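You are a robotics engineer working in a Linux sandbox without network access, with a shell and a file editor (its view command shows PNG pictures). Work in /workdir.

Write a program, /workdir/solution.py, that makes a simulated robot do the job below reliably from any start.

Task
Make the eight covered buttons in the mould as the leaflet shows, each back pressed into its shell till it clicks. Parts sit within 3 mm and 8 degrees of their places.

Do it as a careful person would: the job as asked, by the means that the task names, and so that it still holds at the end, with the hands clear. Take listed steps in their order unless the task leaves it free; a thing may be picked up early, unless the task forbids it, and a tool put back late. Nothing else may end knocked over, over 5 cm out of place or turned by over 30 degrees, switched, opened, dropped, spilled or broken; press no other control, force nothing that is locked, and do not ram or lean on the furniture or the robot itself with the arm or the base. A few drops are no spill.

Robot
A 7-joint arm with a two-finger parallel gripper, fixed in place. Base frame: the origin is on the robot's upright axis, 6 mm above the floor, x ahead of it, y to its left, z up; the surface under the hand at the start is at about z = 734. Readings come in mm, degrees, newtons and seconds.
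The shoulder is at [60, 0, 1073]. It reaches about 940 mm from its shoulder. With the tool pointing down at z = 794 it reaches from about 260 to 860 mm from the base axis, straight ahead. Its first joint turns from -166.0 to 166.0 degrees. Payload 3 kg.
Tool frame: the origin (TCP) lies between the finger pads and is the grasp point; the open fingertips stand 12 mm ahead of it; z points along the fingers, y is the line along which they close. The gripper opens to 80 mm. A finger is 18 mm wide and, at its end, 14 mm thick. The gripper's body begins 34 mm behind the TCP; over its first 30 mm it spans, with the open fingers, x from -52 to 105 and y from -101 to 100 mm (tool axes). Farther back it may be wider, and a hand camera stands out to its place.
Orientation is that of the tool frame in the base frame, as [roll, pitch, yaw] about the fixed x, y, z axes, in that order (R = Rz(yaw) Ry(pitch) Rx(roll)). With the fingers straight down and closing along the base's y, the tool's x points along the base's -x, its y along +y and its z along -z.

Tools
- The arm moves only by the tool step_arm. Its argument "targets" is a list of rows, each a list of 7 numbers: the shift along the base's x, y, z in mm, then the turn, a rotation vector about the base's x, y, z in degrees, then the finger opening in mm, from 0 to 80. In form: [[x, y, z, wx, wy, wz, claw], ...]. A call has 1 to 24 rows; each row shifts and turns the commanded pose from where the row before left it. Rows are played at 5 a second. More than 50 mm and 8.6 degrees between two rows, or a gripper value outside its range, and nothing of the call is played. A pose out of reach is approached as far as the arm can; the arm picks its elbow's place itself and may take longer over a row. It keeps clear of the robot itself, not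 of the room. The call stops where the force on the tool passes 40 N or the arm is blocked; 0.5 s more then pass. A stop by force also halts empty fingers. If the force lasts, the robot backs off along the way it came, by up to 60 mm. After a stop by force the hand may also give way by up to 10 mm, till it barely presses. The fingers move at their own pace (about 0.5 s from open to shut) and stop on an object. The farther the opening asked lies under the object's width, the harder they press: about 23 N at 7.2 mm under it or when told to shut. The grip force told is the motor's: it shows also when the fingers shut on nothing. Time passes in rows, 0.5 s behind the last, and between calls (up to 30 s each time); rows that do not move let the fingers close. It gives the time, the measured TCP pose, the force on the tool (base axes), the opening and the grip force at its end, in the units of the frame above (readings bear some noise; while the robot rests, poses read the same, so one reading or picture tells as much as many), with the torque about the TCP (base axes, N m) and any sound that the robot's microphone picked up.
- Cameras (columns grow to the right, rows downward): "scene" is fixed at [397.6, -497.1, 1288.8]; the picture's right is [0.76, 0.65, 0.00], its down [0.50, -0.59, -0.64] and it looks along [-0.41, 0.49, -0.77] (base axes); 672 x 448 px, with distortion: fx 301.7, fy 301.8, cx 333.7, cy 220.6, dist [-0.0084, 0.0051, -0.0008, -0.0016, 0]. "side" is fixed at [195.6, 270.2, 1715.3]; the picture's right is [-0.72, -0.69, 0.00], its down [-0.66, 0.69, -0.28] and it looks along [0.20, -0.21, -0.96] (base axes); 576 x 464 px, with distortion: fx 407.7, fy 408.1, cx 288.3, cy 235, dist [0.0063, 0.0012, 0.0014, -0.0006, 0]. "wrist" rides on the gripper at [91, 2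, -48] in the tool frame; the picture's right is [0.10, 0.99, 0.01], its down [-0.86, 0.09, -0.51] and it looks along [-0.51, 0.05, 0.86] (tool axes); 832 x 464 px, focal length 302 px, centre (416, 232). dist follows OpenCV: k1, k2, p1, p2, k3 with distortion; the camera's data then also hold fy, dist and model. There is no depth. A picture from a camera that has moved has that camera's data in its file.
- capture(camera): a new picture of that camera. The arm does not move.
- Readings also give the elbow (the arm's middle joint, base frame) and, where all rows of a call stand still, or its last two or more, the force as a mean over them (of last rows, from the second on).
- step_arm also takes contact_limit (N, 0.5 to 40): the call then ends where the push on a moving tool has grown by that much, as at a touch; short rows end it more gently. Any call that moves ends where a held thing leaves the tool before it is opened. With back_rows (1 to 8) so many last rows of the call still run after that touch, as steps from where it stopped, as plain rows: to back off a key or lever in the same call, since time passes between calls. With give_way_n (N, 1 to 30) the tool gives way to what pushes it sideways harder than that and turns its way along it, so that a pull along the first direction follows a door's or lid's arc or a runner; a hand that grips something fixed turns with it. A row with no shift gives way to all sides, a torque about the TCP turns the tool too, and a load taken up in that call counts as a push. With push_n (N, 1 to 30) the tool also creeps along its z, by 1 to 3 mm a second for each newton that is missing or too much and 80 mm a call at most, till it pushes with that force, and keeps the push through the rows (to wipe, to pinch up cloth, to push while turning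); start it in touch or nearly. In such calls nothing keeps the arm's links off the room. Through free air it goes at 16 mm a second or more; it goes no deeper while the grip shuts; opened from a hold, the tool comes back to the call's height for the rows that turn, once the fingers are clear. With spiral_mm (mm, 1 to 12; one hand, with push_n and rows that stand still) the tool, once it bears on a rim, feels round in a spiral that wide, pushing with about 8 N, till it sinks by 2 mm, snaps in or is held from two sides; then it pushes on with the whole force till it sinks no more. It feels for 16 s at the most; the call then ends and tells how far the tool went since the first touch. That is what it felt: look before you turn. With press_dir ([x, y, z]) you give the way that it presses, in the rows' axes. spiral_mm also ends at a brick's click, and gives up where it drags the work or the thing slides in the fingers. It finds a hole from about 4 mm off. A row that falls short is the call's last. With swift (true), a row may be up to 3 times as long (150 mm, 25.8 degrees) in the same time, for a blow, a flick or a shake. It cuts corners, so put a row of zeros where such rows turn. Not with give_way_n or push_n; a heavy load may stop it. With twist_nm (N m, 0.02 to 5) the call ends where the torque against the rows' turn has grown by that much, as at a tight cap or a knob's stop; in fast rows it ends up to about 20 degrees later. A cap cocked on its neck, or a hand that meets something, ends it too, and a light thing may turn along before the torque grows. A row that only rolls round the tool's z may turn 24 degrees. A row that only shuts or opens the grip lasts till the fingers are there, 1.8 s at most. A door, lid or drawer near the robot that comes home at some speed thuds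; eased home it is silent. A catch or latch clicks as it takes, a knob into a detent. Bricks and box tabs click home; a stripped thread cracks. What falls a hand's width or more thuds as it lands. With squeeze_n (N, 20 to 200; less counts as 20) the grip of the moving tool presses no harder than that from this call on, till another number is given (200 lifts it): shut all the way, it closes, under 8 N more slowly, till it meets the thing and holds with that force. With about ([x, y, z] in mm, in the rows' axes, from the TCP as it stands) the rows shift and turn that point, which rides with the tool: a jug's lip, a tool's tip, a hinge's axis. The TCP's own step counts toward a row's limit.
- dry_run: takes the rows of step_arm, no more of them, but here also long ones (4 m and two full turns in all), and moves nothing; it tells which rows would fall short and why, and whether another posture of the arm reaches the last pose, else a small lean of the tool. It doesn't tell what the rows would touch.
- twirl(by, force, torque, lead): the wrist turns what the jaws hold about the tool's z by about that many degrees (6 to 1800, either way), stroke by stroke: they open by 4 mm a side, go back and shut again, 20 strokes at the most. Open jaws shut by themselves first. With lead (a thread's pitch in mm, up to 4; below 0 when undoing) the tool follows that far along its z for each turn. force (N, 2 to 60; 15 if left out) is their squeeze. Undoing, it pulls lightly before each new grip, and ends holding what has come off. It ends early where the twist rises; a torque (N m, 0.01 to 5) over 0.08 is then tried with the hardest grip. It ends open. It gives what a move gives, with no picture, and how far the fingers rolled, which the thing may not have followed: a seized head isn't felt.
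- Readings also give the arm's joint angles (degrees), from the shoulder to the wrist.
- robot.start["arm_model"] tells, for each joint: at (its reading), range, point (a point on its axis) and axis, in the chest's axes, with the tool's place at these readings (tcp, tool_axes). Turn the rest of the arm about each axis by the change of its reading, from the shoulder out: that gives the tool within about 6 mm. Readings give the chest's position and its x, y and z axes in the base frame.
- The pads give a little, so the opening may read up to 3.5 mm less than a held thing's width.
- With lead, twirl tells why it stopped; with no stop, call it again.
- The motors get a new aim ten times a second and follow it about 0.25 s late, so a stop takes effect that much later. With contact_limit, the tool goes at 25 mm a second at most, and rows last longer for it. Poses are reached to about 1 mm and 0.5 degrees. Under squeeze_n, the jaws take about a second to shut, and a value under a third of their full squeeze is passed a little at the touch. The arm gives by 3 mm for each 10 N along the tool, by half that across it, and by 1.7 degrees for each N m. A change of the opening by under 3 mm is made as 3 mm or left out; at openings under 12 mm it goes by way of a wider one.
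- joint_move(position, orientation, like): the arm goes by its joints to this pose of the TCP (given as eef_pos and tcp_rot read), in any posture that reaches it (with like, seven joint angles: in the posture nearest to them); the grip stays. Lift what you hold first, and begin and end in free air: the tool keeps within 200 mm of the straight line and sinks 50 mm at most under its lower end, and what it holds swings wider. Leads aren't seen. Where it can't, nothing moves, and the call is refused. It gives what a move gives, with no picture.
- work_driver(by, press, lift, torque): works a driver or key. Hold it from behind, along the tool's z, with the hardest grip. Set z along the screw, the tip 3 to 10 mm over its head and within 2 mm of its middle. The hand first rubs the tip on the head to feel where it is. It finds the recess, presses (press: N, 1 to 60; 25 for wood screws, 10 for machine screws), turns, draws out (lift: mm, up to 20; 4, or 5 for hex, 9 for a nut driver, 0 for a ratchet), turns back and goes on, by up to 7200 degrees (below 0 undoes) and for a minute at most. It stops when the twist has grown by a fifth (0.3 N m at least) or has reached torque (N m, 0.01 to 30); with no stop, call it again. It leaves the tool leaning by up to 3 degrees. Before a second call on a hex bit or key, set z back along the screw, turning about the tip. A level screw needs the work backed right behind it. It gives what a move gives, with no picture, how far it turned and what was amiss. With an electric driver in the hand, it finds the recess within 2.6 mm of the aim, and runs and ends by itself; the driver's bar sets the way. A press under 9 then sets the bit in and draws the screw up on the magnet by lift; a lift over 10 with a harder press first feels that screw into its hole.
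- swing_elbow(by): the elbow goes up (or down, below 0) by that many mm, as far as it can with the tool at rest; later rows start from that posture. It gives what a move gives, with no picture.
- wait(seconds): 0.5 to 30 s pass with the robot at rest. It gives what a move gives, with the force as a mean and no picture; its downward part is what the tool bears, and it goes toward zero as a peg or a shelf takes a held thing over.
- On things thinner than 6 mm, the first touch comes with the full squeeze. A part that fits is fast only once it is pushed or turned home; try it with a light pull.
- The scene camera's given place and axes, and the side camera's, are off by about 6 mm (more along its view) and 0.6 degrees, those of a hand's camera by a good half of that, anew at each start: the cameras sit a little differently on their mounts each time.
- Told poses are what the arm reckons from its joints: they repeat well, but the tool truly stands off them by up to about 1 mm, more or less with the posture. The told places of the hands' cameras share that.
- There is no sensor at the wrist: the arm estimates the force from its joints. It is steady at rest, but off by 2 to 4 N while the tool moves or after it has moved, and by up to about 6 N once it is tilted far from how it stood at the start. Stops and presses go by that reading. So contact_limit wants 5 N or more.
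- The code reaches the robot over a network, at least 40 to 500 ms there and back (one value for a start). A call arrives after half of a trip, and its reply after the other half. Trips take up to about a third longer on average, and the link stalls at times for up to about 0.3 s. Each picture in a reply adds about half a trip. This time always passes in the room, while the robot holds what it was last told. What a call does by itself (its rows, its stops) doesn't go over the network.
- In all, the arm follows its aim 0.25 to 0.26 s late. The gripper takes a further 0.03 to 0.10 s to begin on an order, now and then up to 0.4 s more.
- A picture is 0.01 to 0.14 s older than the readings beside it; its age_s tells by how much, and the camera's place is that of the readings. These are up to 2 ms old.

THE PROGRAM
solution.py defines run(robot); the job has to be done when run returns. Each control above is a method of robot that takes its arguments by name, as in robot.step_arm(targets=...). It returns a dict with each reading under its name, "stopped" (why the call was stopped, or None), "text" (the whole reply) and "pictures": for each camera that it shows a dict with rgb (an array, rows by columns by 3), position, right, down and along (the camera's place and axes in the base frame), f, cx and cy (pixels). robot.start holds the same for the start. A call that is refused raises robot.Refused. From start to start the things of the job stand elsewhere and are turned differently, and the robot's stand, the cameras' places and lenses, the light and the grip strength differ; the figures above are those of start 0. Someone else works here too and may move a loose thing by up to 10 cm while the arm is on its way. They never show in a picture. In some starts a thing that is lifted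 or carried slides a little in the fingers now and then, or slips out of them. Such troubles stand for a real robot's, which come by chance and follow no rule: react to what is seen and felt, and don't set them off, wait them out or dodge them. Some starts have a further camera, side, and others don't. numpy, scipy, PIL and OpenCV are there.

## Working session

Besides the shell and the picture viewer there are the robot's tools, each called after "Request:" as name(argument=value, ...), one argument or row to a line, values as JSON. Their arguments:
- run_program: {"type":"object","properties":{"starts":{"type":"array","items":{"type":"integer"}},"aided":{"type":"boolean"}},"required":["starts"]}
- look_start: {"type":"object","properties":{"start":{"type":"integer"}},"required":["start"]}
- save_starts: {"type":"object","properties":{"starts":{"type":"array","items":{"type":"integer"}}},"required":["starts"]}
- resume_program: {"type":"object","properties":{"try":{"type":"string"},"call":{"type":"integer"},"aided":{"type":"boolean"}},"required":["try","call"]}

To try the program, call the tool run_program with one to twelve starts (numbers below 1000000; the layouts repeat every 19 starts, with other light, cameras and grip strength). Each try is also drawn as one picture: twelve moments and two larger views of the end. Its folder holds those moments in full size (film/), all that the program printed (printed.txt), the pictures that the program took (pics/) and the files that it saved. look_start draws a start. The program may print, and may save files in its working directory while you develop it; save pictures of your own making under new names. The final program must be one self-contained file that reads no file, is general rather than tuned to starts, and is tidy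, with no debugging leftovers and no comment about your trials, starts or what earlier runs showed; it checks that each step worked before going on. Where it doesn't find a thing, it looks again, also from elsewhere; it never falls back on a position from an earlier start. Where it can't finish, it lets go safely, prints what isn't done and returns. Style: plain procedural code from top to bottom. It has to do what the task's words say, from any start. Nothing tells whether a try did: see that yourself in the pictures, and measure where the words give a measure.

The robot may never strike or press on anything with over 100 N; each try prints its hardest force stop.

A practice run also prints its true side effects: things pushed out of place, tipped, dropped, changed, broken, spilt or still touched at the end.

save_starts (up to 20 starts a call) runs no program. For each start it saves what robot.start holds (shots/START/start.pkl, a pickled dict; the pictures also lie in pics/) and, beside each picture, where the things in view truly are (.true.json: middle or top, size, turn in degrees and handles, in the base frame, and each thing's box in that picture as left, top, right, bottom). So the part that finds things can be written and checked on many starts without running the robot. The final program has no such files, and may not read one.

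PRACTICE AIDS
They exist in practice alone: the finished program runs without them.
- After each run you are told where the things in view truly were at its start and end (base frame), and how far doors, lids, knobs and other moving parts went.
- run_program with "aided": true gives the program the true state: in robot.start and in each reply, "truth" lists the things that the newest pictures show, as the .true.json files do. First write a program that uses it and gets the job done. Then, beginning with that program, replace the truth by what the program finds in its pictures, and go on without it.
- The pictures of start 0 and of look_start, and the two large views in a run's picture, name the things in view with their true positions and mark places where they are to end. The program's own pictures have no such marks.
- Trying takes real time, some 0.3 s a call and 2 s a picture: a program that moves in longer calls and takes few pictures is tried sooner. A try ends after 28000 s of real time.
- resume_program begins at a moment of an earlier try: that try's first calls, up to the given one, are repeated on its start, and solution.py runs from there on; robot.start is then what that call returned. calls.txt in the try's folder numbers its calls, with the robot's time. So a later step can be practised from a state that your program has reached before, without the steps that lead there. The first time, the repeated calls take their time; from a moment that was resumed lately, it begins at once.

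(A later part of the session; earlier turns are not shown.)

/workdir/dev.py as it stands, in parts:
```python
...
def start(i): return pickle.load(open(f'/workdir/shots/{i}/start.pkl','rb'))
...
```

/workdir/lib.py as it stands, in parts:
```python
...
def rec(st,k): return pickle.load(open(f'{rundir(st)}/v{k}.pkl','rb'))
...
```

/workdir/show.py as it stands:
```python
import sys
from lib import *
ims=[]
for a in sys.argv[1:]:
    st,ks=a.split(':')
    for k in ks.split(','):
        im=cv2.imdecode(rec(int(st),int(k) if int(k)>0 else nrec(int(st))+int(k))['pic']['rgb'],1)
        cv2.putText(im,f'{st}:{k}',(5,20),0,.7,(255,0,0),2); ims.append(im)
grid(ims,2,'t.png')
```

View /workdir/start0/pics/000_wrist.png

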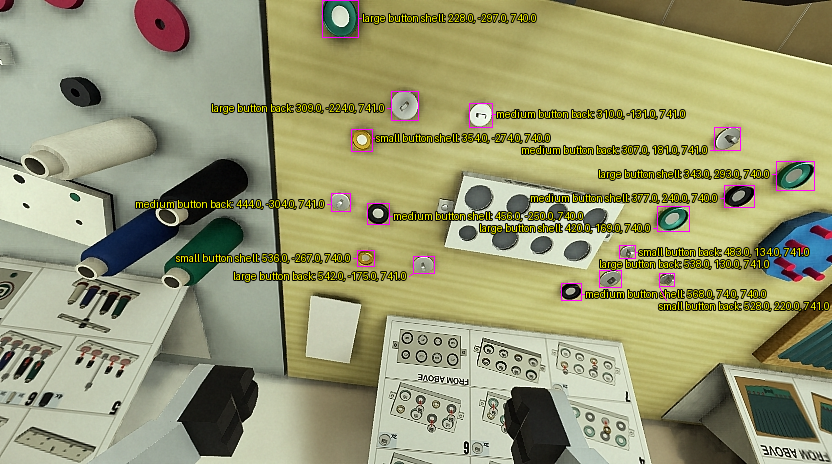

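Request:
run_program(
  starts=[109,110,111,112,113,114],
  aided=true,
)

```text
start 109: the program ran to its end; ended at 530 s after 406 calls; force stops 0; side effects: none; picture: runs/011_start109/film.png
truly, at the start (base frame, mm): large button shell middle [217.0, 366.0, 753.0], turned -74.0 degrees; medium button shell middle [191.0, 464.0, 753.0], turned -46.0 degrees; large button shell middle [251.0, 604.0, 753.0], turned -80.0 degrees; small button shell middle [360.0, 647.0, 753.0], turned -31.0 degrees; medium button shell middle [415.0, 524.0, 753.0], turned -25.0 degrees; small button shell middle [675.0, 164.0, 753.0], turned 2.0 degrees; medium button shell middle [360.0, 492.0, 753.0], turned -55.0 degrees; large button shell middle [244.0, 433.0, 753.0], turned -62.0 degrees; large button back middle [161.0, 394.0, 754.0], turned -117.0 degrees; medium button back middle [467.0, 156.0, 754.0], turned -20.0 degrees; large button back middle [359.0, 58.0, 754.0], turned 158.0 degrees; small button back middle [320.0, 225.0, 754.0], turned -17.0 degrees; medium button back middle [496.0, 40.0, 754.0], turned 40.0 degrees; small button back middle [544.0, 165.0, 754.0], turned 98.0 degrees; medium button back middle [648.0, 242.0, 754.0], turned -93.0 degrees; large button back middle [399.0, 119.0, 754.0], turned -141.0 degrees
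truly, at the end (base frame, mm): large button shell middle [405.0, 415.0, 766.0], turned 165.0 degrees; medium button shell middle [434.0, 368.0, 766.0], turned -154.0 degrees; large button shell middle [444.0, 242.0, 766.0], turned -100.0 degrees; small button shell middle [491.0, 272.0, 766.0], turned 24.0 degrees; medium button shell middle [415.0, 290.0, 766.0], turned -5.0 degrees; small button shell middle [386.0, 339.0, 766.0], turned 26.0 degrees; medium button shell middle [357.0, 387.0, 766.0], turned -64.0 degrees; large button shell middle [463.0, 318.0, 767.0], turned -88.0 degrees; large button back middle [405.0, 415.0, 775.0], turned 121.0 degrees; medium button back middle [357.0, 387.0, 775.0], turned 121.0 degrees; large button back middle [463.0, 319.0, 775.0], turned -58.0 degrees; small button back middle [386.0, 339.0, 775.0], turned -59.0 degrees; medium button back middle [415.0, 290.0, 775.0], turned 121.0 degrees; small button back middle [491.0, 272.0, 775.0], turned 121.0 degrees; medium button back middle [434.0, 368.0, 775.0], turned -59.0 degrees; large button back middle [444.0, 242.0, 775.0], turned 121.0 degrees

start 110: the program ran to its end; ended at 441 s after 408 calls; force stops 0; side effects: none; picture: runs/011_start110/film.png
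truly, at the start (base frame, mm): large button shell middle [566.0, 162.0, 751.0], turned -73.0 degrees; medium button shell middle [325.0, -159.0, 751.0], turned 148.0 degrees; large button shell middle [426.0, -168.0, 751.0], turned -88.0 degrees; small button shell middle [411.0, 277.0, 751.0], turned -116.0 degrees; medium button shell middle [413.0, 173.0, 751.0], turned 41.0 degrees; small button shell middle [360.0, -98.0, 751.0], turned -85.0 degrees; medium button shell middle [552.0, -252.0, 751.0], turned 101.0 degrees; large button shell middle [324.0, -284.0, 751.0], turned -117.0 degrees; large button back middle [591.0, 275.0, 753.0], turned 165.0 degrees; medium button back middle [624.0, -204.0, 753.0], turned -134.0 degrees; large button back middle [315.0, -46.0, 753.0], turned -169.0 degrees; small button back middle [514.0, 159.0, 753.0], turned -98.0 degrees; medium button back middle [356.0, 222.0, 753.0], turned -117.0 degrees; small button back middle [518.0, 228.0, 753.0], turned 61.0 degrees; medium button back middle [336.0, 8.0, 753.0], turned 151.0 degrees; large button back middle [316.0, 276.0, 753.0], turned -134.0 degrees
truly, at the end (base frame, mm): large button shell middle [492.0, -44.0, 766.0], turned -28.0 degrees; medium button shell middle [501.0, 16.0, 766.0], turned 145.0 degrees; large button shell middle [509.0, 76.0, 766.0], turned -100.0 degrees; small button shell middle [441.0, 24.0, 766.0], turned -153.0 degrees; medium button shell middle [449.0, 84.0, 766.0], turned 8.0 degrees; small button shell middle [485.0, -104.0, 766.0], turned -68.0 degrees; medium button shell middle [433.0, -36.0, 766.0], turned 134.0 degrees; large button shell middle [425.0, -96.0, 766.0], turned -92.0 degrees; large button back middle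 [452.0, 193.0, 753.0], turned -142.0 degrees; medium button back middle [624.0, -204.0, 753.0], turned -134.0 degrees; large button back middle [492.0, -44.0, 775.0], turned 87.0 degrees; small button back middle [514.0, 159.0, 753.0], turned -98.0 degrees; medium button back middle [356.0, 222.0, 753.0], turned -117.0 degrees; small button back middle [518.0, 228.0, 753.0], turned 61.0 degrees; medium button back middle [336.0, 8.0, 753.0], turned 151.0 degrees; large button back middle [425.0, -96.0, 775.0], turned 83.0 degrees
failed back 7

start 111: the program ran to its end; ended at 576 s after 429 calls; force stops 0; side effects: none; picture: runs/011_start111/film.png
truly, at the start (base frame, mm): large button shell middle [739.0, 416.0, 749.0], turned 82.0 degrees; medium button shell middle [291.0, 560.0, 749.0], turned -17.0 degrees; large button shell middle [204.0, 370.0, 749.0], turned 2.0 degrees; small button shell middle [235.0, 654.0, 749.0], turned -33.0 degrees; medium button shell middle [310.0, 649.0, 749.0], turned -21.0 degrees; small button shell middle [157.0, 496.0, 749.0], turned -117.0 degrees; medium button shell middle [265.0, 501.0, 749.0], turned -108.0 degrees; large button shell middle [182.0, 567.0, 749.0], turned -26.0 degrees; large button back middle [649.0, 97.0, 751.0], turned -36.0 degrees; medium button back middle [756.0, 311.0, 751.0], turned 106.0 degrees; large button back middle [488.0, 260.0, 751.0], turned 139.0 degrees; small button back middle [584.0, 337.0, 751.0], turned -156.0 degrees; medium button back middle [650.0, 373.0, 751.0], turned 104.0 degrees; small button back middle [345.0, 325.0, 751.0], turned 27.0 degrees; medium button back middle [602.0, 212.0, 751.0], turned 114.0 degrees; large button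 back middle [289.0, 364.0, 751.0], turned -103.0 degrees
truly, at the end (base frame, mm): large button shell middle [506.0, 359.0, 762.0], turned 85.0 degrees; medium button shell middle [461.0, 388.0, 762.0], turned 6.0 degrees; large button shell middle [399.0, 492.0, 762.0], turned -131.0 degrees; small button shell middle [535.0, 404.0, 762.0], turned 19.0 degrees; medium button shell middle [369.0, 446.0, 762.0], turned -31.0 degrees; small button shell middle [415.0, 417.0, 762.0], turned -127.0 degrees; medium button shell middle [444.0, 463.0, 762.0], turned -104.0 degrees; large button shell middle [489.0, 434.0, 762.0], turned -48.0 degrees; large button back middle [399.0, 492.0, 770.0], turned 147.0 degrees; medium button back middle [444.0, 463.0, 770.0], turned -32.0 degrees; large button back middle [506.0, 359.0, 770.0], turned 147.0 degrees; small button back middle [415.0, 417.0, 770.0], turned -32.0 degrees; medium button back middle [369.0, 446.0, 770.0], turned 148.0 degrees; small button back middle [535.0, 404.0, 770.0], turned -33.0 degrees; medium button back middle [461.0, 388.0, 770.0], turned 147.0 degrees; large button back middle [489.0, 434.0, 770.0], turned 147.0 degrees

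start 112: the program ran to its end; ended at 491 s after 386 calls; force stops 0; side effects: none; picture: runs/011_start112/film.png
truly, at the start (base frame, mm): large button shell middle [271.0, 270.0, 736.0], turned -57.0 degrees; medium button shell middle [564.0, -200.0, 736.0], turned -62.0 degrees; large button shell middle [306.0, 313.0, 736.0], turned -103.0 degrees; small button shell middle [386.0, -187.0, 736.0], turned -103.0 degrees; medium button shell middle [529.0, 342.0, 736.0], turned 104.0 degrees; small button shell middle [366.0, -43.0, 736.0], turned 165.0 degrees; medium button shell middle [590.0, -49.0, 736.0], turned -109.0 degrees; large button shell middle [592.0, 389.0, 736.0], turned -92.0 degrees; large button back middle [509.0, 393.0, 738.0], turned 81.0 degrees; medium button back middle [405.0, 281.0, 738.0], turned -105.0 degrees; large button back middle [336.0, -110.0, 738.0], turned -73.0 degrees; small button back middle [317.0, -206.0, 738.0], turned 97.0 degrees; medium button back middle [563.0, -243.0, 738.0], turned 134.0 degrees; small button back middle [350.0, 282.0, 738.0], turned 45.0 degrees; medium button back middle [381.0, 433.0, 738.0], turned -136.0 degrees; large button back middle [425.0, -102.0, 738.0], turned 65.0 degrees
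truly, at the end (base frame, mm): large button shell middle [495.0, 55.0, 749.0], turned 166.0 degrees; medium button shell middle [497.0, 109.0, 749.0], turned -133.0 degrees; large button shell middle [499.0, 164.0, 749.0], turned 125.0 degrees; small button shell middle [441.0, 112.0, 749.0], turned -61.0 degrees; medium button shell middle [440.0, 57.0, 749.0], turned -166.0 degrees; small button shell middle [492.0, 0.0, 749.0], turned 166.0 degrees; medium button shell middle [444.0, 167.0, 749.0], turned -82.0 degrees; large button shell middle [437.0, 2.0, 749.0], turned -15.0 degrees; large button back middle [499.0, 164.0, 757.0], turned 87.0 degrees; medium button back middle [440.0, 57.0, 757.0], turned -92.0 degrees; large button back middle [437.0, 2.0, 757.0], turned -92.0 degrees; small button back middle [492.0, 0.0, 757.0], turned -92.0 degrees; medium button back middle [497.0, 109.0, 757.0], turned -93.0 degrees; small button back middle [441.0, 112.0, 757.0], turned 88.0 degrees; medium button back middle [444.0, 167.0, 757.0], turned -92.0 degrees; large button back middle [495.0, 55.0, 757.0], turned 88.0 degrees

start 113: the program ran to its end; ended at 660 s after 437 calls; force stops 2, the hardest at 40 N; side effects: none; picture: runs/011_start113/film.png
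truly, at the start (base frame, mm): large button shell middle [420.0, 228.0, 740.0], turned -59.0 degrees; medium button shell middle [697.0, 416.0, 740.0], turned -93.0 degrees; large button shell middle [386.0, 288.0, 740.0], turned -119.0 degrees; small button shell middle [411.0, 359.0, 740.0], turned -126.0 degrees; medium button shell middle [481.0, -90.0, 740.0], turned -108.0 degrees; small button shell middle [605.0, 269.0, 740.0], turned -125.0 degrees; medium button shell middle [351.0, -192.0, 740.0], turned -80.0 degrees; large button shell middle [530.0, 363.0, 740.0], turned -101.0 degrees; large button back middle [460.0, 102.0, 742.0], turned 158.0 degrees; medium button back middle [464.0, -176.0, 742.0], turned -134.0 degrees; large button back middle [597.0, -58.0, 742.0], turned 177.0 degrees; small button back middle [417.0, -134.0, 742.0], turned -135.0 degrees; medium button back middle [579.0, -118.0, 742.0], turned 15.0 degrees; small button back middle [513.0, 316.0, 742.0], turned 144.0 degrees; medium button back middle [556.0, -212.0, 742.0], turned -96.0 degrees; large button back middle [641.0, 200.0, 742.0], turned -156.0 degrees
truly, at the end (base frame, mm): large button shell middle [582.0, 193.0, 754.0], turned -102.0 degrees; medium button shell middle [526.0, 72.0, 754.0], turned -5.0 degrees; large button shell middle [587.0, 74.0, 754.0], turned 113.0 degrees; small button shell middle [525.0, 132.0, 754.0], turned 120.0 degrees; medium button shell middle [584.0, 134.0, 754.0], turned -96.0 degrees; small button shell middle [589.0, 16.0, 754.0], turned -77.0 degrees; medium button shell middle [522.0, 192.0, 754.0], turned -42.0 degrees; large button shell middle [529.0, 13.0, 754.0], turned -133.0 degrees; large button back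 middle [529.0, 13.0, 763.0], turned 92.0 degrees; medium button back middle [584.0, 134.0, 763.0], turned -88.0 degrees; large button back middle [587.0, 74.0, 763.0], turned -88.0 degrees; small button back middle [525.0, 132.0, 763.0], turned -88.0 degrees; medium button back middle [526.0, 72.0, 764.0], turned 92.0 degrees; small button back middle [589.0, 16.0, 763.0], turned 92.0 degrees; medium button back middle [522.0, 192.0, 763.0], turned 93.0 degrees; large button back middle [582.0, 193.0, 763.0], turned -88.0 degrees

start 114: the program ran to its end; ended at 743 s after 463 calls; force stops 0; side effects: none; picture: runs/011_start114/film.png
truly, at the start (base frame, mm): large button shell middle [343.0, 293.0, 740.0], turned -103.0 degrees; medium button shell middle [456.0, -250.0, 740.0], turned -79.0 degrees; large button shell middle [228.0, -297.0, 740.0], turned -133.0 degrees; small button shell middle [354.0, -274.0, 740.0], turned 131.0 degrees; medium button shell middle [568.0, 74.0, 740.0], turned 76.0 degrees; small button shell middle [536.0, -267.0, 740.0], turned 147.0 degrees; medium button shell middle [377.0, 240.0, 740.0], turned -74.0 degrees; large button shell middle [420.0, 169.0, 740.0], turned 65.0 degrees; large button back middle [538.0, 130.0, 741.0], turned -30.0 degrees; medium button back middle [307.0, 181.0, 741.0], turned 59.0 degrees; large button back middle [309.0, -224.0, 741.0], turned -41.0 degrees; small button back middle [528.0, 220.0, 741.0], turned 168.0 degrees; medium button back middle [444.0, -304.0, 741.0], turned -35.0 degrees; small button back middle [483.0, 134.0, 741.0], turned 12.0 degrees; medium button back middle [310.0, -131.0, 741.0], turned 88.0 degrees; large button back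 middle [542.0, -175.0, 741.0], turned -162.0 degrees
truly, at the end (base frame, mm): large button shell middle [482.0, 47.0, 753.0], turned -124.0 degrees; medium button shell middle [426.0, 51.0, 753.0], turned -58.0 degrees; large button shell middle [413.0, -115.0, 753.0], turned -84.0 degrees; small button shell middle [468.0, -120.0, 753.0], turned -163.0 degrees; medium button shell middle [418.0, -60.0, 753.0], turned 107.0 degrees; small button shell middle [422.0, -4.0, 753.0], turned 177.0 degrees; medium button shell middle [478.0, -9.0, 753.0], turned -108.0 degrees; large button shell middle [472.0, -65.0, 753.0], turned 40.0 degrees; large button back middle [472.0, -65.0, 762.0], turned 86.0 degrees; medium button back middle [426.0, 51.0, 762.0], turned 85.0 degrees; large button back middle [482.0, 47.0, 762.0], turned -94.0 degrees; small button back middle [468.0, -120.0, 762.0], turned -95.0 degrees; medium button back middle [478.0, -9.0, 762.0], turned 85.0 degrees; small button back middle [422.0, -4.0, 762.0], turned 85.0 degrees; medium button back middle [418.0, -60.0, 762.0], turned 86.0 degrees; large button back middle [413.0, -115.0, 762.0], turned -94.0 degrees
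```

```bash
cd /workdir && for s in 109 110 111 112 113 114; do echo "== $s"; grep -E "LOST|STOP|touch|calibration" runs/011_start$s/log.txt | cut -c1-260; done; echo; awk '/===== back 0/,0' runs/011_start110/log.txt | grep -vE "^[0-9]+    move" | cut -c1-250 | tail -60
```

```text
== 109
20 calibration [  0.56  -1.67  -3.41  -0.32   0.01  -0.18 421.73 331.21 766.13  31.23   0.97   0.    -0.1    0.21] 1813 0.11
37 calibration [ -1.89  -0.58  -3.7   -0.29  -0.03  -0.18 423.83 329.28 766.67  31.2    0.96  -0.06  -0.11   0.26] 2985 0.14
51 touch {'z': 779.2, 'push': 6.5, 'clicked': False} 0.5291129159299999
51 calibration [ -1.89  -0.22  -4.11  -0.27  -0.03  -0.18 423.84 329.28 767.2   31.2    0.96  -0.06  -0.1    0.24] 2985 0.14
== 110
19 calibration [ -8.62   2.22   6.91   0.42   0.02   0.09 462.45 -17.04 766.21  -7.36   1.04   0.02   0.08  -0.02] 1622 0.12
34 calibration [ -0.57   3.71   8.08   0.16  -0.02   0.09 466.92  -9.93 765.92  -7.4    1.04  -0.08  -0.16   0.1 ] 2689 0.18
48 touch {'z': 778.4, 'push': 10.200000000000001, 'clicked': False} 0.4846607046160898
48 calibration [ -0.55   4.02   7.7    0.18  -0.02   0.09 466.93  -9.93 766.4   -7.4    1.04  -0.08  -0.15   0.08] 2689 0.19
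== 111
21 calibration [  0.79   1.28  -2.67  -0.01   0.41  -0.03 452.31 425.24 763.61  57.29   0.93   0.01  -0.09   0.13] 1805 0.1
38 calibration [  0.53   1.42  -2.68   0.06   0.4   -0.02 452.49 424.9  763.38  57.29   0.93  -0.01  -0.01   0.14] 2999 0.2
53 touch {'z': 774.7, 'push': 6.6000000000000005, 'clicked': False} -0.6824154838606091
53 calibration [  0.47   1.    -2.12   0.03   0.4   -0.02 452.48 424.89 762.7   57.29   0.93  -0.01  -0.03   0.16] 2999 0.19
== 112
22 calibration [ -4.46  -2.86   3.49   0.16  -0.27   0.19 467.46  81.54 750.73  -2.47   0.94  -0.02  -0.04   0.14] 1794 0.12
37 calibration [ -2.31  -2.54   4.3    0.14  -0.34   0.18 468.1   83.21 749.74  -2.5    0.94  -0.06  -0.11   0.3 ] 2954 0.2
51 touch {'z': 762.2, 'push': 5.8, 'clicked': False} 0.460473368977091
51 calibration [ -2.33  -2.25   3.93   0.16  -0.34   0.18 468.1   83.21 750.2   -2.51   0.94  -0.06  -0.1    0.28] 2954 0.21
== 113
24 calibration [ -1.69   0.33  -6.88   0.25  -0.02   0.1  554.78 100.23 755.65   2.06   1.03  -0.06  -0.1    0.01] 1754 0.11
42 calibration [  0.64   0.76  -6.46   0.23   0.03   0.11 555.22 103.   755.22   2.09   1.03   0.    -0.1    0.04] 2857 0.16
57 touch {'z': 767.4, 'push': 5.2, 'clicked': False} 0.18184462957617598
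57 calibration [  0.63   0.88  -6.6    0.23   0.03   0.11 555.23 103.   755.4    2.09   1.03   0.    -0.1    0.03] 2859 0.16
389    move [ 464.1 -176.6  751.6  -42.     0. ] 21.0 e [ 0.2  0.2 -0.2] [-1.5, 0.1, 1.1] 21.3 {'stops so far': '1, the hardest at 40 N', 'stopped in row 7': 'the force on the tool passed its limit at 40 N (the readings are from after the stop); the commanded 
390    move [ 464.3 -176.4  802.8  -41.8    0. ] 21.0 e [  0.   -0.1 -51.7] [-1.4, 1.3, -0.6] 21.3 {'stops so far': '2, the hardest at 40 N', 'stopped in row 1': 'the force on the tool passed its limit at 40 N (the readings are from after the stop); the comman
== 114
26 calibration [ -0.38  -0.81   2.06  -0.23  -0.36  -0.33 448.53 -32.1  753.83  -4.61   0.96  -0.06  -0.16   0.1 ] 1806 0.12
42 calibration [ -2.01  -1.38   1.35  -0.14  -0.36  -0.3  447.11 -33.64 754.04  -4.63   0.96   0.01  -0.12   0.13] 2989 0.18
58 touch {'z': 765.8, 'push': 5.8999999999999995, 'clicked': False} -0.23654141661347694
58 calibration [ -2.03  -1.51   1.55  -0.15  -0.35  -0.3  447.11 -33.63 753.8   -4.63   0.96   0.01  -0.12   0.13] 2989 0.18

328    unreachable [456.68 196.7  762.41  32.     0.  ]
328    unreachable [456.68 196.7  762.41 212.     0.  ]
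328    unreachable [456.68 196.7  762.41 122.     0.  ]
328    unreachable [456.68 196.7  762.41 302.     0.  ]
328 plan {'pose': array([456.7, 196.7, 763.8,  32. , -10. ]), 'width': 12.0, 'direct': False, 'cost': 30.7, 'gap': 20, 'room': 59.5}
331    picture 45
331 near [('large back', array([457.13, 196.7 , 745.61]), 34.0, 0.73, 0, array([0.86, 0.94, 0.59, 1.  ])), ('small back', array([518.88, 228.45, 745.61]), 62.0, 0.52, 0.46, array([0.77, 0.93, 0.52, 0.96])), ('small back', array([515.03, 159.  , 745.6
331    unreachable [457.13 196.7  762.41  34.     0.  ]
331    unreachable [457.13 196.7  762.41 214.     0.  ]
331    unreachable [457.13 196.7  762.41 124.     0.  ]
331    unreachable [457.13 196.7  762.41 304.     0.  ]
331 plan {'pose': array([457.1, 196.7, 763.8,  34. , -10. ]), 'width': 12.0, 'direct': False, 'cost': 30.7, 'gap': 20, 'room': 62.5}
351    unreachable [453.21 193.7  762.41  33.87   0.  ]
351    unreachable [453.21 193.7  762.41 213.87   0.  ]
351    unreachable [453.21 193.7  762.41 123.87   0.  ]
351    unreachable [453.21 193.7  762.41 303.87   0.  ]
351 plan {'pose': array([453.2, 193.7, 763.8,  33.9, -10. ]), 'width': 12.0, 'direct': False, 'cost': 30.7, 'gap': 20, 'room': 67.2}
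353    picture 46
353 near [('large back', array([452.81, 194.15, 745.61]), 36.0, 0.73, 0, array([0.86, 0.93, 0.56, 1.  ])), ('small back', array([518.56, 228.15, 745.61]), 60.0, 0.51, 0.44, array([0.75, 0.94, 0.49, 0.96])), ('small back', array([514.71, 159.  , 745.6
353    unreachable [452.81 194.15 762.41  36.     0.  ]
353    unreachable [452.81 194.15 762.41 216.     0.  ]
353    unreachable [452.81 194.15 762.41 126.     0.  ]
353    unreachable [452.81 194.15 762.41 306.     0.  ]
353 plan {'pose': array([452.8, 194.1, 763.8,  36. , -10. ]), 'width': 12.0, 'direct': False, 'cost': 30.6, 'gap': 20, 'room': 70.7}
374    unreachable [453.43 193.84 762.41  35.96   0.  ]
374    unreachable [453.43 193.84 762.41 215.96   0.  ]
374    unreachable [453.43 193.84 762.41 125.96   0.  ]
374    unreachable [453.43 193.84 762.41 305.96   0.  ]
374 plan {'pose': array([453.4, 193.8, 763.8,  36. , -10. ]), 'width': 12.0, 'direct': False, 'cost': 30.6, 'gap': 20, 'room': 70.4}
376    picture 47
376 near [('large back', array([453.03, 193.74, 745.61]), 36.0, 0.73, 0, array([0.85, 0.93, 0.58, 1.  ])), ('small back', array([515.08, 158.99, 745.61]), 82.0, 0.5, 0.41, array([0.87, 0.96, 0.55, 0.92])), ('small back', array([519.08, 228.14, 745.61
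376    unreachable [453.03 193.74 762.41  36.     0.  ]
376    unreachable [453.03 193.74 762.41 216.     0.  ]
376    unreachable [453.03 193.74 762.41 126.     0.  ]
376    unreachable [453.03 193.74 762.41 306.     0.  ]
376 plan {'pose': array([453. , 193.7, 763.8,  36. , -10. ]), 'width': 12.0, 'direct': False, 'cost': 30.6, 'gap': 20, 'room': 70.8}
396    unreachable [453.02 193.57 762.41  36.02   0.  ]
396    unreachable [453.02 193.57 762.41 216.02   0.  ]
396    unreachable [453.02 193.57 762.41 126.02   0.  ]
396    unreachable [453.02 193.57 762.41 306.02   0.  ]
396 plan {'pose': array([453. , 193.6, 763.8,  36. , -10. ]), 'width': 12.0, 'direct': False, 'cost': 30.6, 'gap': 20, 'room': 71.0}
398    picture 48
398 near [('large back', array([453.32, 193.87, 745.61]), 38.0, 0.72, 0, array([0.84, 0.94, 0.56, 1.  ])), ('small back', array([514.77, 159.02, 745.61]), 82.0, 0.51, 0, array([0.86, 0.96, 0.53, 0.92])), ('small back', array([518.62, 228.47, 745.61])
398    unreachable [453.32 193.87 762.41  38.     0.  ]
398    unreachable [453.32 193.87 762.41 218.     0.  ]
398    unreachable [453.32 193.87 762.41 128.     0.  ]
398    unreachable [453.32 193.87 762.41 308.     0.  ]
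398 plan {'pose': array([453.3, 193.9, 763.8,  38. , -10. ]), 'width': 12.0, 'direct': False, 'cost': 30.6, 'gap': 20, 'room': 74.0}
419    unreachable [452.93 193.5  762.41  37.93   0.  ]
419    unreachable [452.93 193.5  762.41 217.93   0.  ]
419    unreachable [452.93 193.5  762.41 127.93   0.  ]
419    unreachable [452.93 193.5  762.41 307.93   0.  ]
419 plan {'pose': array([452.9, 193.5, 763.8,  37.9, -10. ]), 'width': 12.0, 'direct': False, 'cost': 30.6, 'gap': 20, 'room': 74.4}
421    picture 49
421 near [('large back', array([453.13, 193.8 , 745.61]), 38.0, 0.72, 0, array([0.87, 0.93, 0.59, 1.  ])), ('small back', array([518.83, 228.55, 745.61]), 62.0, 0.53, 0, array([0.68, 0.95, 0.54, 0.96])), ('small back', array([515.13, 159.2 , 745.61])
421    unreachable [453.13 193.8  762.41  38.     0.  ]
421    unreachable [453.13 193.8  762.41 218.     0.  ]
421    unreachable [453.13 193.8  762.41 128.     0.  ]
421    unreachable [453.13 193.8  762.41 308.     0.  ]
421 plan {'pose': array([453.1, 193.8, 763.8,  38. , -10. ]), 'width': 12.0, 'direct': False, 'cost': 30.6, 'gap': 20, 'room': 74.2}
```

```bash
cd /workdir && for s in 109 111 112 113 114; do echo "== $s"; grep -E "in hand" runs/011_start$s/log.txt | awk '{$1="";$2="";$3=""; print}' | sed 's/hang.*//' | tr -s ' ' | tr '\n' ';'; echo; done; cat t6.py; cat dev.py | head -40
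```

```text
== 109
 large shell [-0.25 0.5 0. ] 0.7 0.7 ; large shell [-0.25 0.5 0. ] 0.64 0.64 ; large shell [0. 0.5 0. ] 0.61 0.61 ; medium shell [-0.25 -0.5 0. ] 0.73 0.73 ; medium shell [-1. 0. 0.] 0.77 0.77 ; medium shell [0.25 0. 0. ] 0.75 0.75 ; small shell [-0.5 0. 0. ] 0.68 0.68 ; small shell [0. 0.5 0. ] 0.72 0.72 ; large back [0. 0.5 0. ] 0.66 0.66 ; large back [-1.25 0.5 0. ] 0.66 0.66 ; large back [-0.25 0. 0. ] 0.59 0.59 ; medium back [0. 0.5 0. ] 0.69 0.69 ; medium back [-1. 0. 0.] 0.61 0.61 ; medium back [-1.25 0.5 0. ] 0.68 0.68 ; small back [-0.5 0.5 0. ] 0.73 0.73 ; small back [-2.25 0.5 0. ] 0.75 0.65 ;
== 111
 large shell [-0.5 -0.5 0. ] 0.64 0.64 ; large shell [ 0.5 -1. 0. ] 0.61 0.61 ; large shell [0. 0.5 0. ] 0.64 0.64 ; medium shell [ 0. -0.5 0. ] 0.68 0.68 ; medium shell [ 0. -0.5 0. ] 0.71 0.71 ; medium shell [-1.25 0. 0. ] 0.71 0.71 ; small shell [-0.75 0. 0. ] 0.63 0.63 ; small shell [0.25 0. 0. ] 0.65 0.65 ; large back [-0.25 0. 0. ] 0.66 0.66 ; large back [-0.75 0. 0. ] 0.63 0.63 ; large back [0. 0. 0.] 0.64 0.64 ; medium back [-1.25 0. 0. ] 0.66 0.66 ; medium back [-0.5 -0.5 0. ] 0.69 0.69 ; medium back [0.5 0.5 0. ] 0.66 0.66 ; small back [0. 0. 0.] 0.71 0.71 ; small back [-0.25 0. 0. ] 0.58 0.58 ;
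== 112
 large shell [-0.5 0.5 0. ] 0.69 0.69 ; large shell [-1. 0.5 0. ] 0.6 0.6 ; large shell [0. 0. 0.] 0.65 0.65 ; medium shell [ 4.25 -1.5 0. ] 0.55 0.22 ; medium shell [-0.25 0. 0. ] 0.76 0.76 ; medium shell [-0.75 0. 0. ] 0.78 0.78 ; medium shell [-0.75 0.5 0. ] 0.75 0.75 ; small shell [0.5 0. 0. ] 0.57 0.57 ; small shell [-0.5 0. 0. ] 0.66 0.66 ; large back [-0.5 0. 0. ] 0.65 0.65 ; large back [-1. 0. 0.] 0.65 0.65 ; large back [-3.75 0.5 0. ] 0.58 0.57 ; medium back [-0.5 0. 0. ] 0.69 0.69 ; medium back [-0.5 0. 0. ] 0.59 0.59 ; medium back [-0.5 0. 0. ] 0.67 0.67 ; small back [-1.5 0. 0. ] 0.7 0.7 ; small back [2. 0. 0.] 0.66 0.62 ;
== 113
 large shell [ 0.5 -1.5 0. ] 0.51 0.51 ; large shell [0.25 0. 0. ] 0.51 0.51 ; large shell [-0.25 -0.5 0. ] 0.49 0.49 ; medium shell [0. 0. 0.] 0.53 0.53 ; medium shell [-0.5 0. 0. ] 0.57 0.57 ; medium shell [-1. 0. 0.] 0.57 0.57 ; small shell [ 0.5 -0.5 0. ] 0.54 0.54 ; small shell [-0.25 0.5 0. ] 0.55 0.55 ; large back [-0.25 -0.5 0. ] 0.66 0.66 ; large back [0.5 0.5 0. ] 0.64 0.64 ; large back [0.25 0.5 0. ] 0.64 0.64 ; medium back [0. 0. 0.] 0.64 0.64 ; medium back [1.75 0. 0. ] 0.67 0.67 ; medium back [0.25 0. 0. ] 0.62 0.62 ; small back [-0.75 0. 0. ] 0.69 0.69 ; small back [-0.75 0.5 0. ] 0.7 0.7 ;
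== 114
 large shell [-1. 0. 0.] 0.62 0.62 ; large shell [-0.25 1. 0. ] 0.62 0.62 ; large shell [-1. 0.5 0. ] 0.6 0.6 ; medium shell [-0.75 0. 0. ] 0.69 0.69 ; medium shell [-0.75 -0.5 0. ] 0.69 0.69 ; medium shell [-1. 0.5 0. ] 0.69 0.69 ; small shell [-0.5 0. 0. ] 0.57 0.57 ; small shell [-0.5 0.5 0. ] 0.61 0.61 ; large back [2. 0. 0.] 0.67 0.62 ; large back [-0.75 0. 0. ] 0.62 0.62 ; large back [-0.5 0. 0. ] 0.6 0.6 ; medium back [-1.25 0. 0. ] 0.62 0.62 ; medium back [-0.5 0.5 0. ] 0.66 0.66 ; medium back [-0.5 0. 0. ] 0.61 0.61 ; small back [-0.75 0. 0. ] 0.64 0.64 ; small back [-0.75 0. 0. ] 0.61 0.61 ;
from lib import *
import lib
out=[]
lib.log=lambda *a: out.append(a)
for st in (105,106,107,108):
    r=[]
    for n,(k,l) in enumerate(events(st,'in hand')):
        v=LV(st,k); tcp=np.array(v['reading']['eef_pos']); t=min(v['truth'],key=lambda t:np.linalg.norm(tcp-t['centre']))
        ARM.update(reading=v['reading'],axes=Rt(v))
        p=dict(kind=t['name'].split()[2],size=SIZES.index(t['name'].split()[0]),hang=np.array([0,0,16.7]))
        ok=sits_as_gripped(v,p); a=out[-1]; d=Rt(v).T@(t['centre']-tcp)
        r.append(f"{p['kind'][0]}{p['size']} {a[2][0]:.1f} {a[3]:.2f}"+('' if ok else f'(NO {a[4]:.2f} true {d.round()})'))
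    print(st,'; '.join(r))
import pickle, json, glob, os
import numpy as np, cv2
def truth(i):
    th={}
    for c in ['scene','wrist','side']:
        p=f'/workdir/shots/{i}/pics/000_{c}.true.json'
        if os.path.exists(p):
            for t in json.load(open(p))['things']:
                th[(t['name'],tuple(t['centre']))]=t
    return sorted(th.values(), key=lambda t:(t['name'],t['centre']))
def start(i): return pickle.load(open(f'/workdir/shots/{i}/start.pkl','rb'))
def loadpic(path):
    d=json.load(open(path.replace('.png','.json')))
    d={k:(np.array(v) if isinstance(v,list) else v) for k,v in d.items()}
    d['rgb']=cv2.imread(path)[:,:,::-1].copy()
    return d
def grid(ims,n,name):
    h=max(i.shape[0] for i in ims); w=max(i.shape[1] for i in ims)
    out=np.zeros(((len(ims)+n-1)//n*h,n*w,3),np.uint8)
    for k,i in enumerate(ims):
        if i.ndim==2: i=np.dstack([i]*3)
        out[k//n*h:k//n*h+i.shape[0],k%n*w:k%n*w+i.shape[1]]=np.clip(i,0,255)
    cv2.imwrite('/workdir/pics/'+name,out[:,:,::-1])
def data(i,n):
    return pickle.load(open(f'/workdir/runs/{"004" if i<10 else "005"}_start{i}/{n}.pkl','rb'))
def table_z(i): return truth(i)[0]['foot_top_z'][0]
```

```bash
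cd /workdir && awk '/===== back 7/,0' runs/011_start110/log.txt | cut -c1-200 | head -36; echo; grep -B8 -A22 "STOP" runs/011_start113/log.txt | cut -c1-520 | head -40; ls runs/011_start110 | head -8; grep -n "dry_run" runs/011_start110/calls.txt | tail -5 | cut -c1-600
```

```text
282 ===== back 7
282    unreachable [591.83 275.07 762.41 351.     0.  ]
282    unreachable [588.87 275.54 764.02 351.    12.  ]
282    unreachable [594.74 274.34 763.79 346.   -10.  ]
282    unreachable [588.87 275.54 764.91 351.    22.  ]
282    unreachable [591.83 275.07 765.36 481.    32.  ]
282    unreachable [590.51 277.76 764.91 476.    22.  ]
282    unreachable [590.51 277.76 764.02 476.    12.  ]
282    unreachable [591.83 275.07 764.91 331.    22.  ]
282    unreachable [588.87 275.54 765.36 351.    32.  ]
282    unreachable [589.13 273.75 762.41 386.     0.  ]
282    unreachable [591.83 275.07 764.02 371.    12.  ]
282    unreachable [589.5  276.95 765.36 501.    32.  ]
282 plan {'pose': array([591.8, 275.1, 764.9, 216. ,  22. ]), 'width': 21, 'direct': False, 'cost': 224.6, 'gap': 20, 'room': -29.5}
286    move [427.3  -4.8 813.6  86.6   0. ] 21.0 e [-0.2  0.4 -0. ] [1.3, 1.2, 0.3] 21.4  
290    move [427.3  -4.8 813.6 216.    0. ] 21.0 e [ 0.4  0.8 -0.3] [-0.3, 1.2, -0.1] 21.4  
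293    move [591.8 275.1 813.6 216.   22. ] 21.0 e [-0.5  0.4 -0.1] [0.4, 0.9, -1.2] 21.4  
293    picture 43
293 near [('large back', array([591.08, 274.62, 745.61]), 164.0, 0.78, 0.43, array([0.85, 0.97, 0.5 , 1.  ])), ('small shell', array([525.58, 229.42, 745.61]), 0.0, 0.41, 0, array([2.69, 0.49, 0.16, 1
293    unreachable [591.08 274.62 762.41 349.     0.  ]
293    unreachable [588.13 275.19 764.02 349.    12.  ]
293    unreachable [593.96 273.79 763.79 344.   -10.  ]
293    unreachable [588.13 275.19 764.91 349.    22.  ]
293    unreachable [591.08 274.62 765.36 474.    32.  ]
293    unreachable [589.62 277.24 764.91 479.    22.  ]
293    unreachable [588.99 276.77 765.36 494.    32.  ]
293    unreachable [591.08 274.62 764.02 369.    12.  ]
293    unreachable [588.13 275.19 765.36 349.    32.  ]
293    unreachable [591.08 274.62 762.41 389.     0.  ]
293    unreachable [591.08 274.62 762.41 209.     0.  ]
293 plan {'pose': array([591.1, 274.6, 765.4, 214. ,  32. ]), 'width': 21, 'direct': False, 'cost': 219.6, 'gap': 20, 'room': -28.3}
297    move [591.1 274.6 783.4 214.   32. ] 21.0 e [0.3 0.6 0.9] [0.4, 2.1, -1.0] 21.4  
299    move [ 591.1  274.6  765.4 -146.    32. ] 21.0 e [0.  0.2 0.7] [0.5, 0.7, 0.4] 21.4  
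300    move [ 591.1  274.6  765.4 -146.    32. ] 0.0 e [-0.   0.2  0.6] [0.5, 0.8, 0.4] 3.3  
301    move [ 591.1  274.6  813.6 -146.    32. ] 0.0 e [-0.  -0.1  0.4] [0.4, 1.0, -1.0] 3.3  
304    move [ 427.3   -4.8  813.6 -146.1    0. ] 0.0 e [-0.6 -0.   0.2] [0.5, 2.5, 0.8] 3.3  

379 in well back 7 [ 0.   -0.15  0.  ] 0.7 -0.08637005811389997 True [0.8  0.83 0.44 0.12]
379 ===== back 1
379 plan {'pose': array([ 463.7, -176.3,  751.6,  318. ,    0. ]), 'width': 21, 'direct': False, 'cost': 27.1, 'gap': 20, 'room': 25.2}
384    move [ 463.7 -176.3  802.8  318.     0. ] 21.0 e [0.4 0.1 0.7] [-3.3, 1.7, -0.7] 21.3  
384    picture 46
384 near [('medium back', array([ 464.13, -176.6 ,  734.84]), 48.0, 0.84, 0.48, array([0.62, 0.93, 0.84, 1.  ])), ('small back', array([ 416.68, -134.6 ,  734.84]), 44.0, 0.8, 0.43, array([1.08, 0.91, 0.59, 1.  ]))]
384 plan {'pose': array([ 464.1, -176.6,  751.6,  318. ,    0. ]), 'width': 21, 'direct': False, 'cost': 27.1, 'gap': 20, 'room': 24.7}
387    move [ 464.1 -176.6  769.6  318.     0. ] 21.0 e [0.8 0.2 0.2] [-1.4, 1.2, -0.1] 21.3  
389    move [ 464.1 -176.6  751.6  -42.     0. ] 21.0 e [ 0.2  0.2 -0.2] [-1.5, 0.1, 1.1] 21.3 {'stops so far': '1, the hardest at 40 N', 'stopped in row 7': 'the force on the tool passed its limit at 40 N (the readings are from after the stop); the commanded pose is now the measured one'} STOP stopped in row 7: the force on the tool passed its limit at 40 N (the readings are from after the stop); the commanded pose is now the measured one
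390    move [ 464.3 -176.4  802.8  -41.8    0. ] 21.0 e [  0.   -0.1 -51.7] [-1.4, 1.3, -0.6] 21.3 {'stops so far': '2, the hardest at 40 N', 'stopped in row 1': 'the force on the tool passed its limit at 40 N (the readings are from after the stop); the commanded pose is now the measured one'} STOP stopped in row 1: the force on the tool passed its limit at 40 N (the readings are from after the stop); the commanded pose is now the measured one
390 plan {'pose': array([ 464.1, -176.6,  751.6,  318. ,    0. ]), 'width': 21, 'direct': False, 'cost': 27.1, 'gap': 20, 'room': 24.7}
392    move [ 464.1 -176.6  802.8  318.     0. ] 21.0 e [-0.4  0.6  0.4] [-0.8, 0.3, -1.2] 21.3 {'stops so far': '2, the hardest at 40 N'} 
392    picture 47
392 near [('medium back', array([ 464.43, -176.5 ,  734.84]), 48.0, 0.85, 0.5, array([0.63, 0.94, 0.89, 1.  ])), ('small back', array([ 416.58, -134.75,  734.84]), 44.0, 0.8, 0.47, array([1.09, 0.9 , 0.6 , 1.  ]))]
392 plan {'pose': array([ 464.4, -176.5,  751.6,   63. ,    0. ]), 'width': 15.8, 'direct': True, 'cost': 26.6, 'gap': 20, 'room': -1.0}
396    move [515.3 101.5 802.8 -42.    0. ] 15.8 e [ 0.7 -0.5 -0.1] [-1.7, -0.1, -3.0] 16.2 {'stops so far': '2, the hardest at 40 N'} 
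400    move [515.3 101.5 802.8  63.    0. ] 15.8 e [ 0.3 -0.9  0.3] [-4.0, -0.6, -1.6] 16.2 {'stops so far': '2, the hardest at 40 N'} 
403    move [ 464.4 -176.5  802.8   63.     0. ] 15.8 e [ 0.1  0.8 -0.1] [-0.3, 0.3, 0.1] 16.2 {'stops so far': '2, the hardest at 40 N'} 
403    picture 48
403 near [('medium back', array([ 464.18, -175.45,  734.84]), 46.0, 0.75, 0.47, array([0.59, 0.88, 0.73, 1.  ])), ('small back', array([ 416.28, -133.45,  734.84]), 46.0, 0.62, 0, array([0.51, 0.94, 0.82, 1.  ]))]
403 plan {'pose': array([ 464.2, -175.4,  751.6,  316. ,    0. ]), 'width': 21, 'direct': False, 'cost': 27.1, 'gap': 20, 'room': 26.1}
407    move [515.3 101.5 802.8  62.9   0. ] 21.0 e [ 0.3 -0.3 -0. ] [-2.6, 0.0, -0.6] 21.3 {'stops so far': '2, the hardest at 40 N'} 
411    move [515.3 101.5 802.8 316.    0. ] 21.0 e [-0.4 -0.4 -0.2] [-3.6, 0.2, -0.5] 21.3 {'stops so far': '2, the hardest at 40 N'} 
413    move [ 464.2 -175.4  802.8  316.     0. ] 21.0 e [ 0.2 -0.1 -0.9] [-1.9, 0.8, -0.2] 21.3 {'stops so far': '2, the hardest at 40 N'} 
413    picture 49
413 near [('medium back', array([ 464.63, -176.05,  734.84]), 50.0, 0.83, 0.5, array([0.61, 0.93, 0.83, 1.  ])), ('small back', array([ 416.78, -134.45,  734.84]), 44.0, 0.8, 0.46, array([1.16, 0.91, 0.55, 1.  ]))]
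413 plan {'pose': array([ 464.6, -176. ,  751.6,   65. ,    0. ]), 'width': 15.8, 'direct': True, 'cost': 14.8, 'gap': 20, 'room': 4.6}
417    move [515.3 101.5 802.8 -43.9   0. ] 15.8 e [-0.6  0.6 -0.1] [-3.3, -0.1, 0.0] 16.2 {'stops so far': '2, the hardest at 40 N'} 
420    move [515.3 101.5 802.8  65.    0. ] 15.8 e [-0.2 -0.5  0.5] [-2.0, 0.1, -1.3] 16.2 {'stops so far': '2, the hardest at 40 N'} 
423    move [ 464.6 -176.   802.8   65.     0. ] 15.8 e [0.2 0.5 0.4] [-2.6, -0.8, 1.0] 16.2 {'stops so far': '2, the hardest at 40 N'} 
423    picture 50
423 near [('medium back', array([ 464.23, -175.45,  734.84]), 46.0, 0.73, 0.46, array([0.6 , 0.88, 0.69, 1.  ])), ('small back', array([ 416.33, -133.6 ,  734.84]), 48.0, 0.63, 0, array([0.46, 0.94, 0.8 , 1.  ]))]
calls.txt
film
film.png
log.txt
pics
printed.txt
solution.py
v1.pkl
390:390 421.7 s dry_run
391:391 421.9 s dry_run
392:392 422.1 s dry_run
393:393 422.2 s dry_run
398:398 427.9 s dry_run
```

```bash
cd /workdir && python3 - <<'E'
from lib import *
for st,ks in ((110,range(36,50)),(113,range(44,52))):
    for k in ks:
        r=rec(st,k)['reading']; print(st,k,r['eef_pos'],r['tcp_rot'],r['joint angles'],r.get("joints allow a turn about the tool's z of"))
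print([ (j['range']) for j in start(0)['arm_model']['joints']] if 'joints' in start(0)['arm_model'] else start(0)['arm_model'])
E
python3 show.py 113:46,47 110:43,45; grep -n "38[5-9]\.[0-9] s\|39[0-2]\.[0-9] s" runs/011_start113/calls.txt | cut -c1-200; grep -n " 28[0-3]\.[0-9] s" runs/011_start110/calls.txt | head -5
```

```text
110 36 [316.3, 276.0, 814.0] [-180.0, -0.1, -9.0] [-17.0, 15.3, 54.6, 157.0, -42.5, 18.6, -93.5] [240.0, -130.0]
110 37 [423.2, 197.9, 813.5] [179.8, 0.0, -21.9] [-25.9, 18.1, 46.9, 150.7, -39.0, 21.3, -101.5] [290.0, -130.0]
110 38 [425.0, -96.0, 813.9] [-179.7, 0.1, -97.6] [-48.9, 8.7, 29.7, 159.3, -18.1, 13.5, -84.3] [220.0, -160.0]
110 39 [425.2, -95.7, 813.2] [-179.7, 0.1, -97.5] [-49.0, 8.9, 29.8, 159.2, -18.6, 13.5, -84.0] [220.0, -160.0]
110 40 [315.3, -46.3, 813.4] [-179.9, -12.3, 7.0] [-67.3, 8.2, 39.4, 160.7, -146.4, -3.6, -69.1] [110.0, -160.0]
110 41 [485.6, -43.6, 812.2] [-179.2, 0.0, -93.4] [6.1, 32.4, -16.1, 116.3, -163.9, -32.6, 72.4] [50.0, -280.0]
110 42 [490.5, -44.0, 804.5] [-179.6, -0.1, -93.4] [5.9, 34.3, -15.9, 114.6, -163.6, -32.9, 72.3] [50.0, -280.0]
110 43 [591.3, 275.5, 813.5] [-179.9, -22.0, 35.7] [37.3, 43.3, -21.0, 96.8, -134.7, -26.6, -49.7] [180.0, -180.0]
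110 44 [437.6, 83.6, 811.6] [-179.9, 0.7, -147.6] [44.7, 32.4, -41.8, 128.4, -138.2, -32.7, 118.5] [0.0, -350.0]
110 45 [456.8, 196.0, 813.7] [-179.8, 9.9, -148.3] [57.7, 33.3, -43.3, 126.7, -124.1, -28.9, 119.6] [0.0, -360.0]
110 46 [453.1, 193.6, 813.6] [179.9, 9.9, -146.4] [57.6, 32.8, -43.8, 128.1, -122.1, -29.2, 114.9] [10.0, -360.0]
110 47 [452.8, 194.3, 813.6] [-179.9, 10.0, -143.9] [57.0, 32.6, -43.3, 128.1, -121.9, -29.0, 112.1] [10.0, -360.0]
110 48 [453.1, 193.7, 813.5] [-179.9, 10.0, -143.9] [56.3, 32.4, -42.6, 128.0, -122.8, -28.7, 112.8] [10.0, -360.0]
110 49 [453.1, 193.3, 813.4] [-180.0, 10.0, -142.1] [55.7, 32.3, -42.1, 128.0, -122.6, -28.9, 110.5] [10.0, -350.0]
113 44 [582.2, 193.8, 803.1] [179.9, 0.1, -88.1] [-11.6, 32.5, 30.1, 123.5, -31.0, 31.4, -50.4] [230.0, -180.0]
113 45 [580.7, 193.2, 802.2] [180.0, 0.1, -88.0] [-11.5, 32.4, 29.9, 123.8, -30.9, 31.1, -50.5] [230.0, -180.0]
113 46 [464.1, -176.2, 803.5] [-180.0, 0.0, 138.1] [-26.2, 15.7, 2.2, 147.9, -2.2, 16.5, 19.9] [150.0, -270.0]
113 47 [463.7, -176.0, 803.2] [-180.0, 0.1, 138.2] [-25.7, 15.6, 1.8, 147.9, -2.0, 16.4, 19.7] [150.0, -270.0]
113 48 [464.5, -175.7, 802.7] [-180.0, -0.1, -117.2] [-48.4, 17.3, 21.1, 147.1, -20.8, 17.8, -71.1] [250.0, -170.0]
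113 49 [464.4, -175.5, 801.9] [-180.0, 0.2, 136.3] [-25.5, 15.9, 1.7, 147.9, -2.0, 16.1, 21.8] [140.0, -270.0]
113 50 [464.8, -175.5, 803.2] [179.8, 0.1, -114.9] [-49.4, 17.4, 22.0, 147.0, -20.7, 18.1, -73.6] [250.0, -170.0]
113 51 [579.0, -118.8, 802.4] [-179.8, 0.0, -164.2] [-26.5, 25.8, 12.3, 129.9, -13.0, 25.3, -19.4] [190.0, -220.0]
{'at': [-31.12, -35.24, -5.02, 150.52, -3.17, 64.56, -33.79], 'range': [[-164.0, 164.0], [-99.0, 99.0], [-164.0, 164.0], [6.0, 174.0], [-164.0, 164.0], [-33.0, 179.0], [-209.0, 119.0]], 'point': [[60.0, 0.0, 0.0], [60.0, 0.0, 0.0], [-96.1, 94.2, 258.1], [-42.4, 53.4, 305.5], [272.5, -163.4, 215.5], [272.5, -163.4, 215.5], [345.8, -212.5, 108.7]], 'axis': [[0.0, 0.0, 1.0], [0.5169, 0.8561, 0.0], [-0.4939, 0.2982, 0.8167], [0.5761, 0.8158, 0.0505], [0.7505, -0.5035, -0.4281], [0.5573, 0.8303, 0.0005], [0.0016, -0.0005, -1.0]], 'slides': [False, False, False, False, False, False, False], 'tcp': [346.0, -212.6, 8.7], 'tool_axes': [[-1.0, 0.0014, -0.0016], [0.0014, 1.0, -0.0005], [0.0016, -0.0005, -1.0]]}
257:257 385.3 s dry_run
258:258 386.7 s step_arm
259:259 389.3 s step_arm
260:260 390.3 s step_arm
261:261 390.8 s dry_run
262:262 392.0 s step_arm
263:263 392.4 s capture
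219:219 280.4 s step_arm
220:220 281.4 s step_arm
221:221 282.5 s step_arm
222:222 282.7 s capture
223:223 283.2 s dry_run
```

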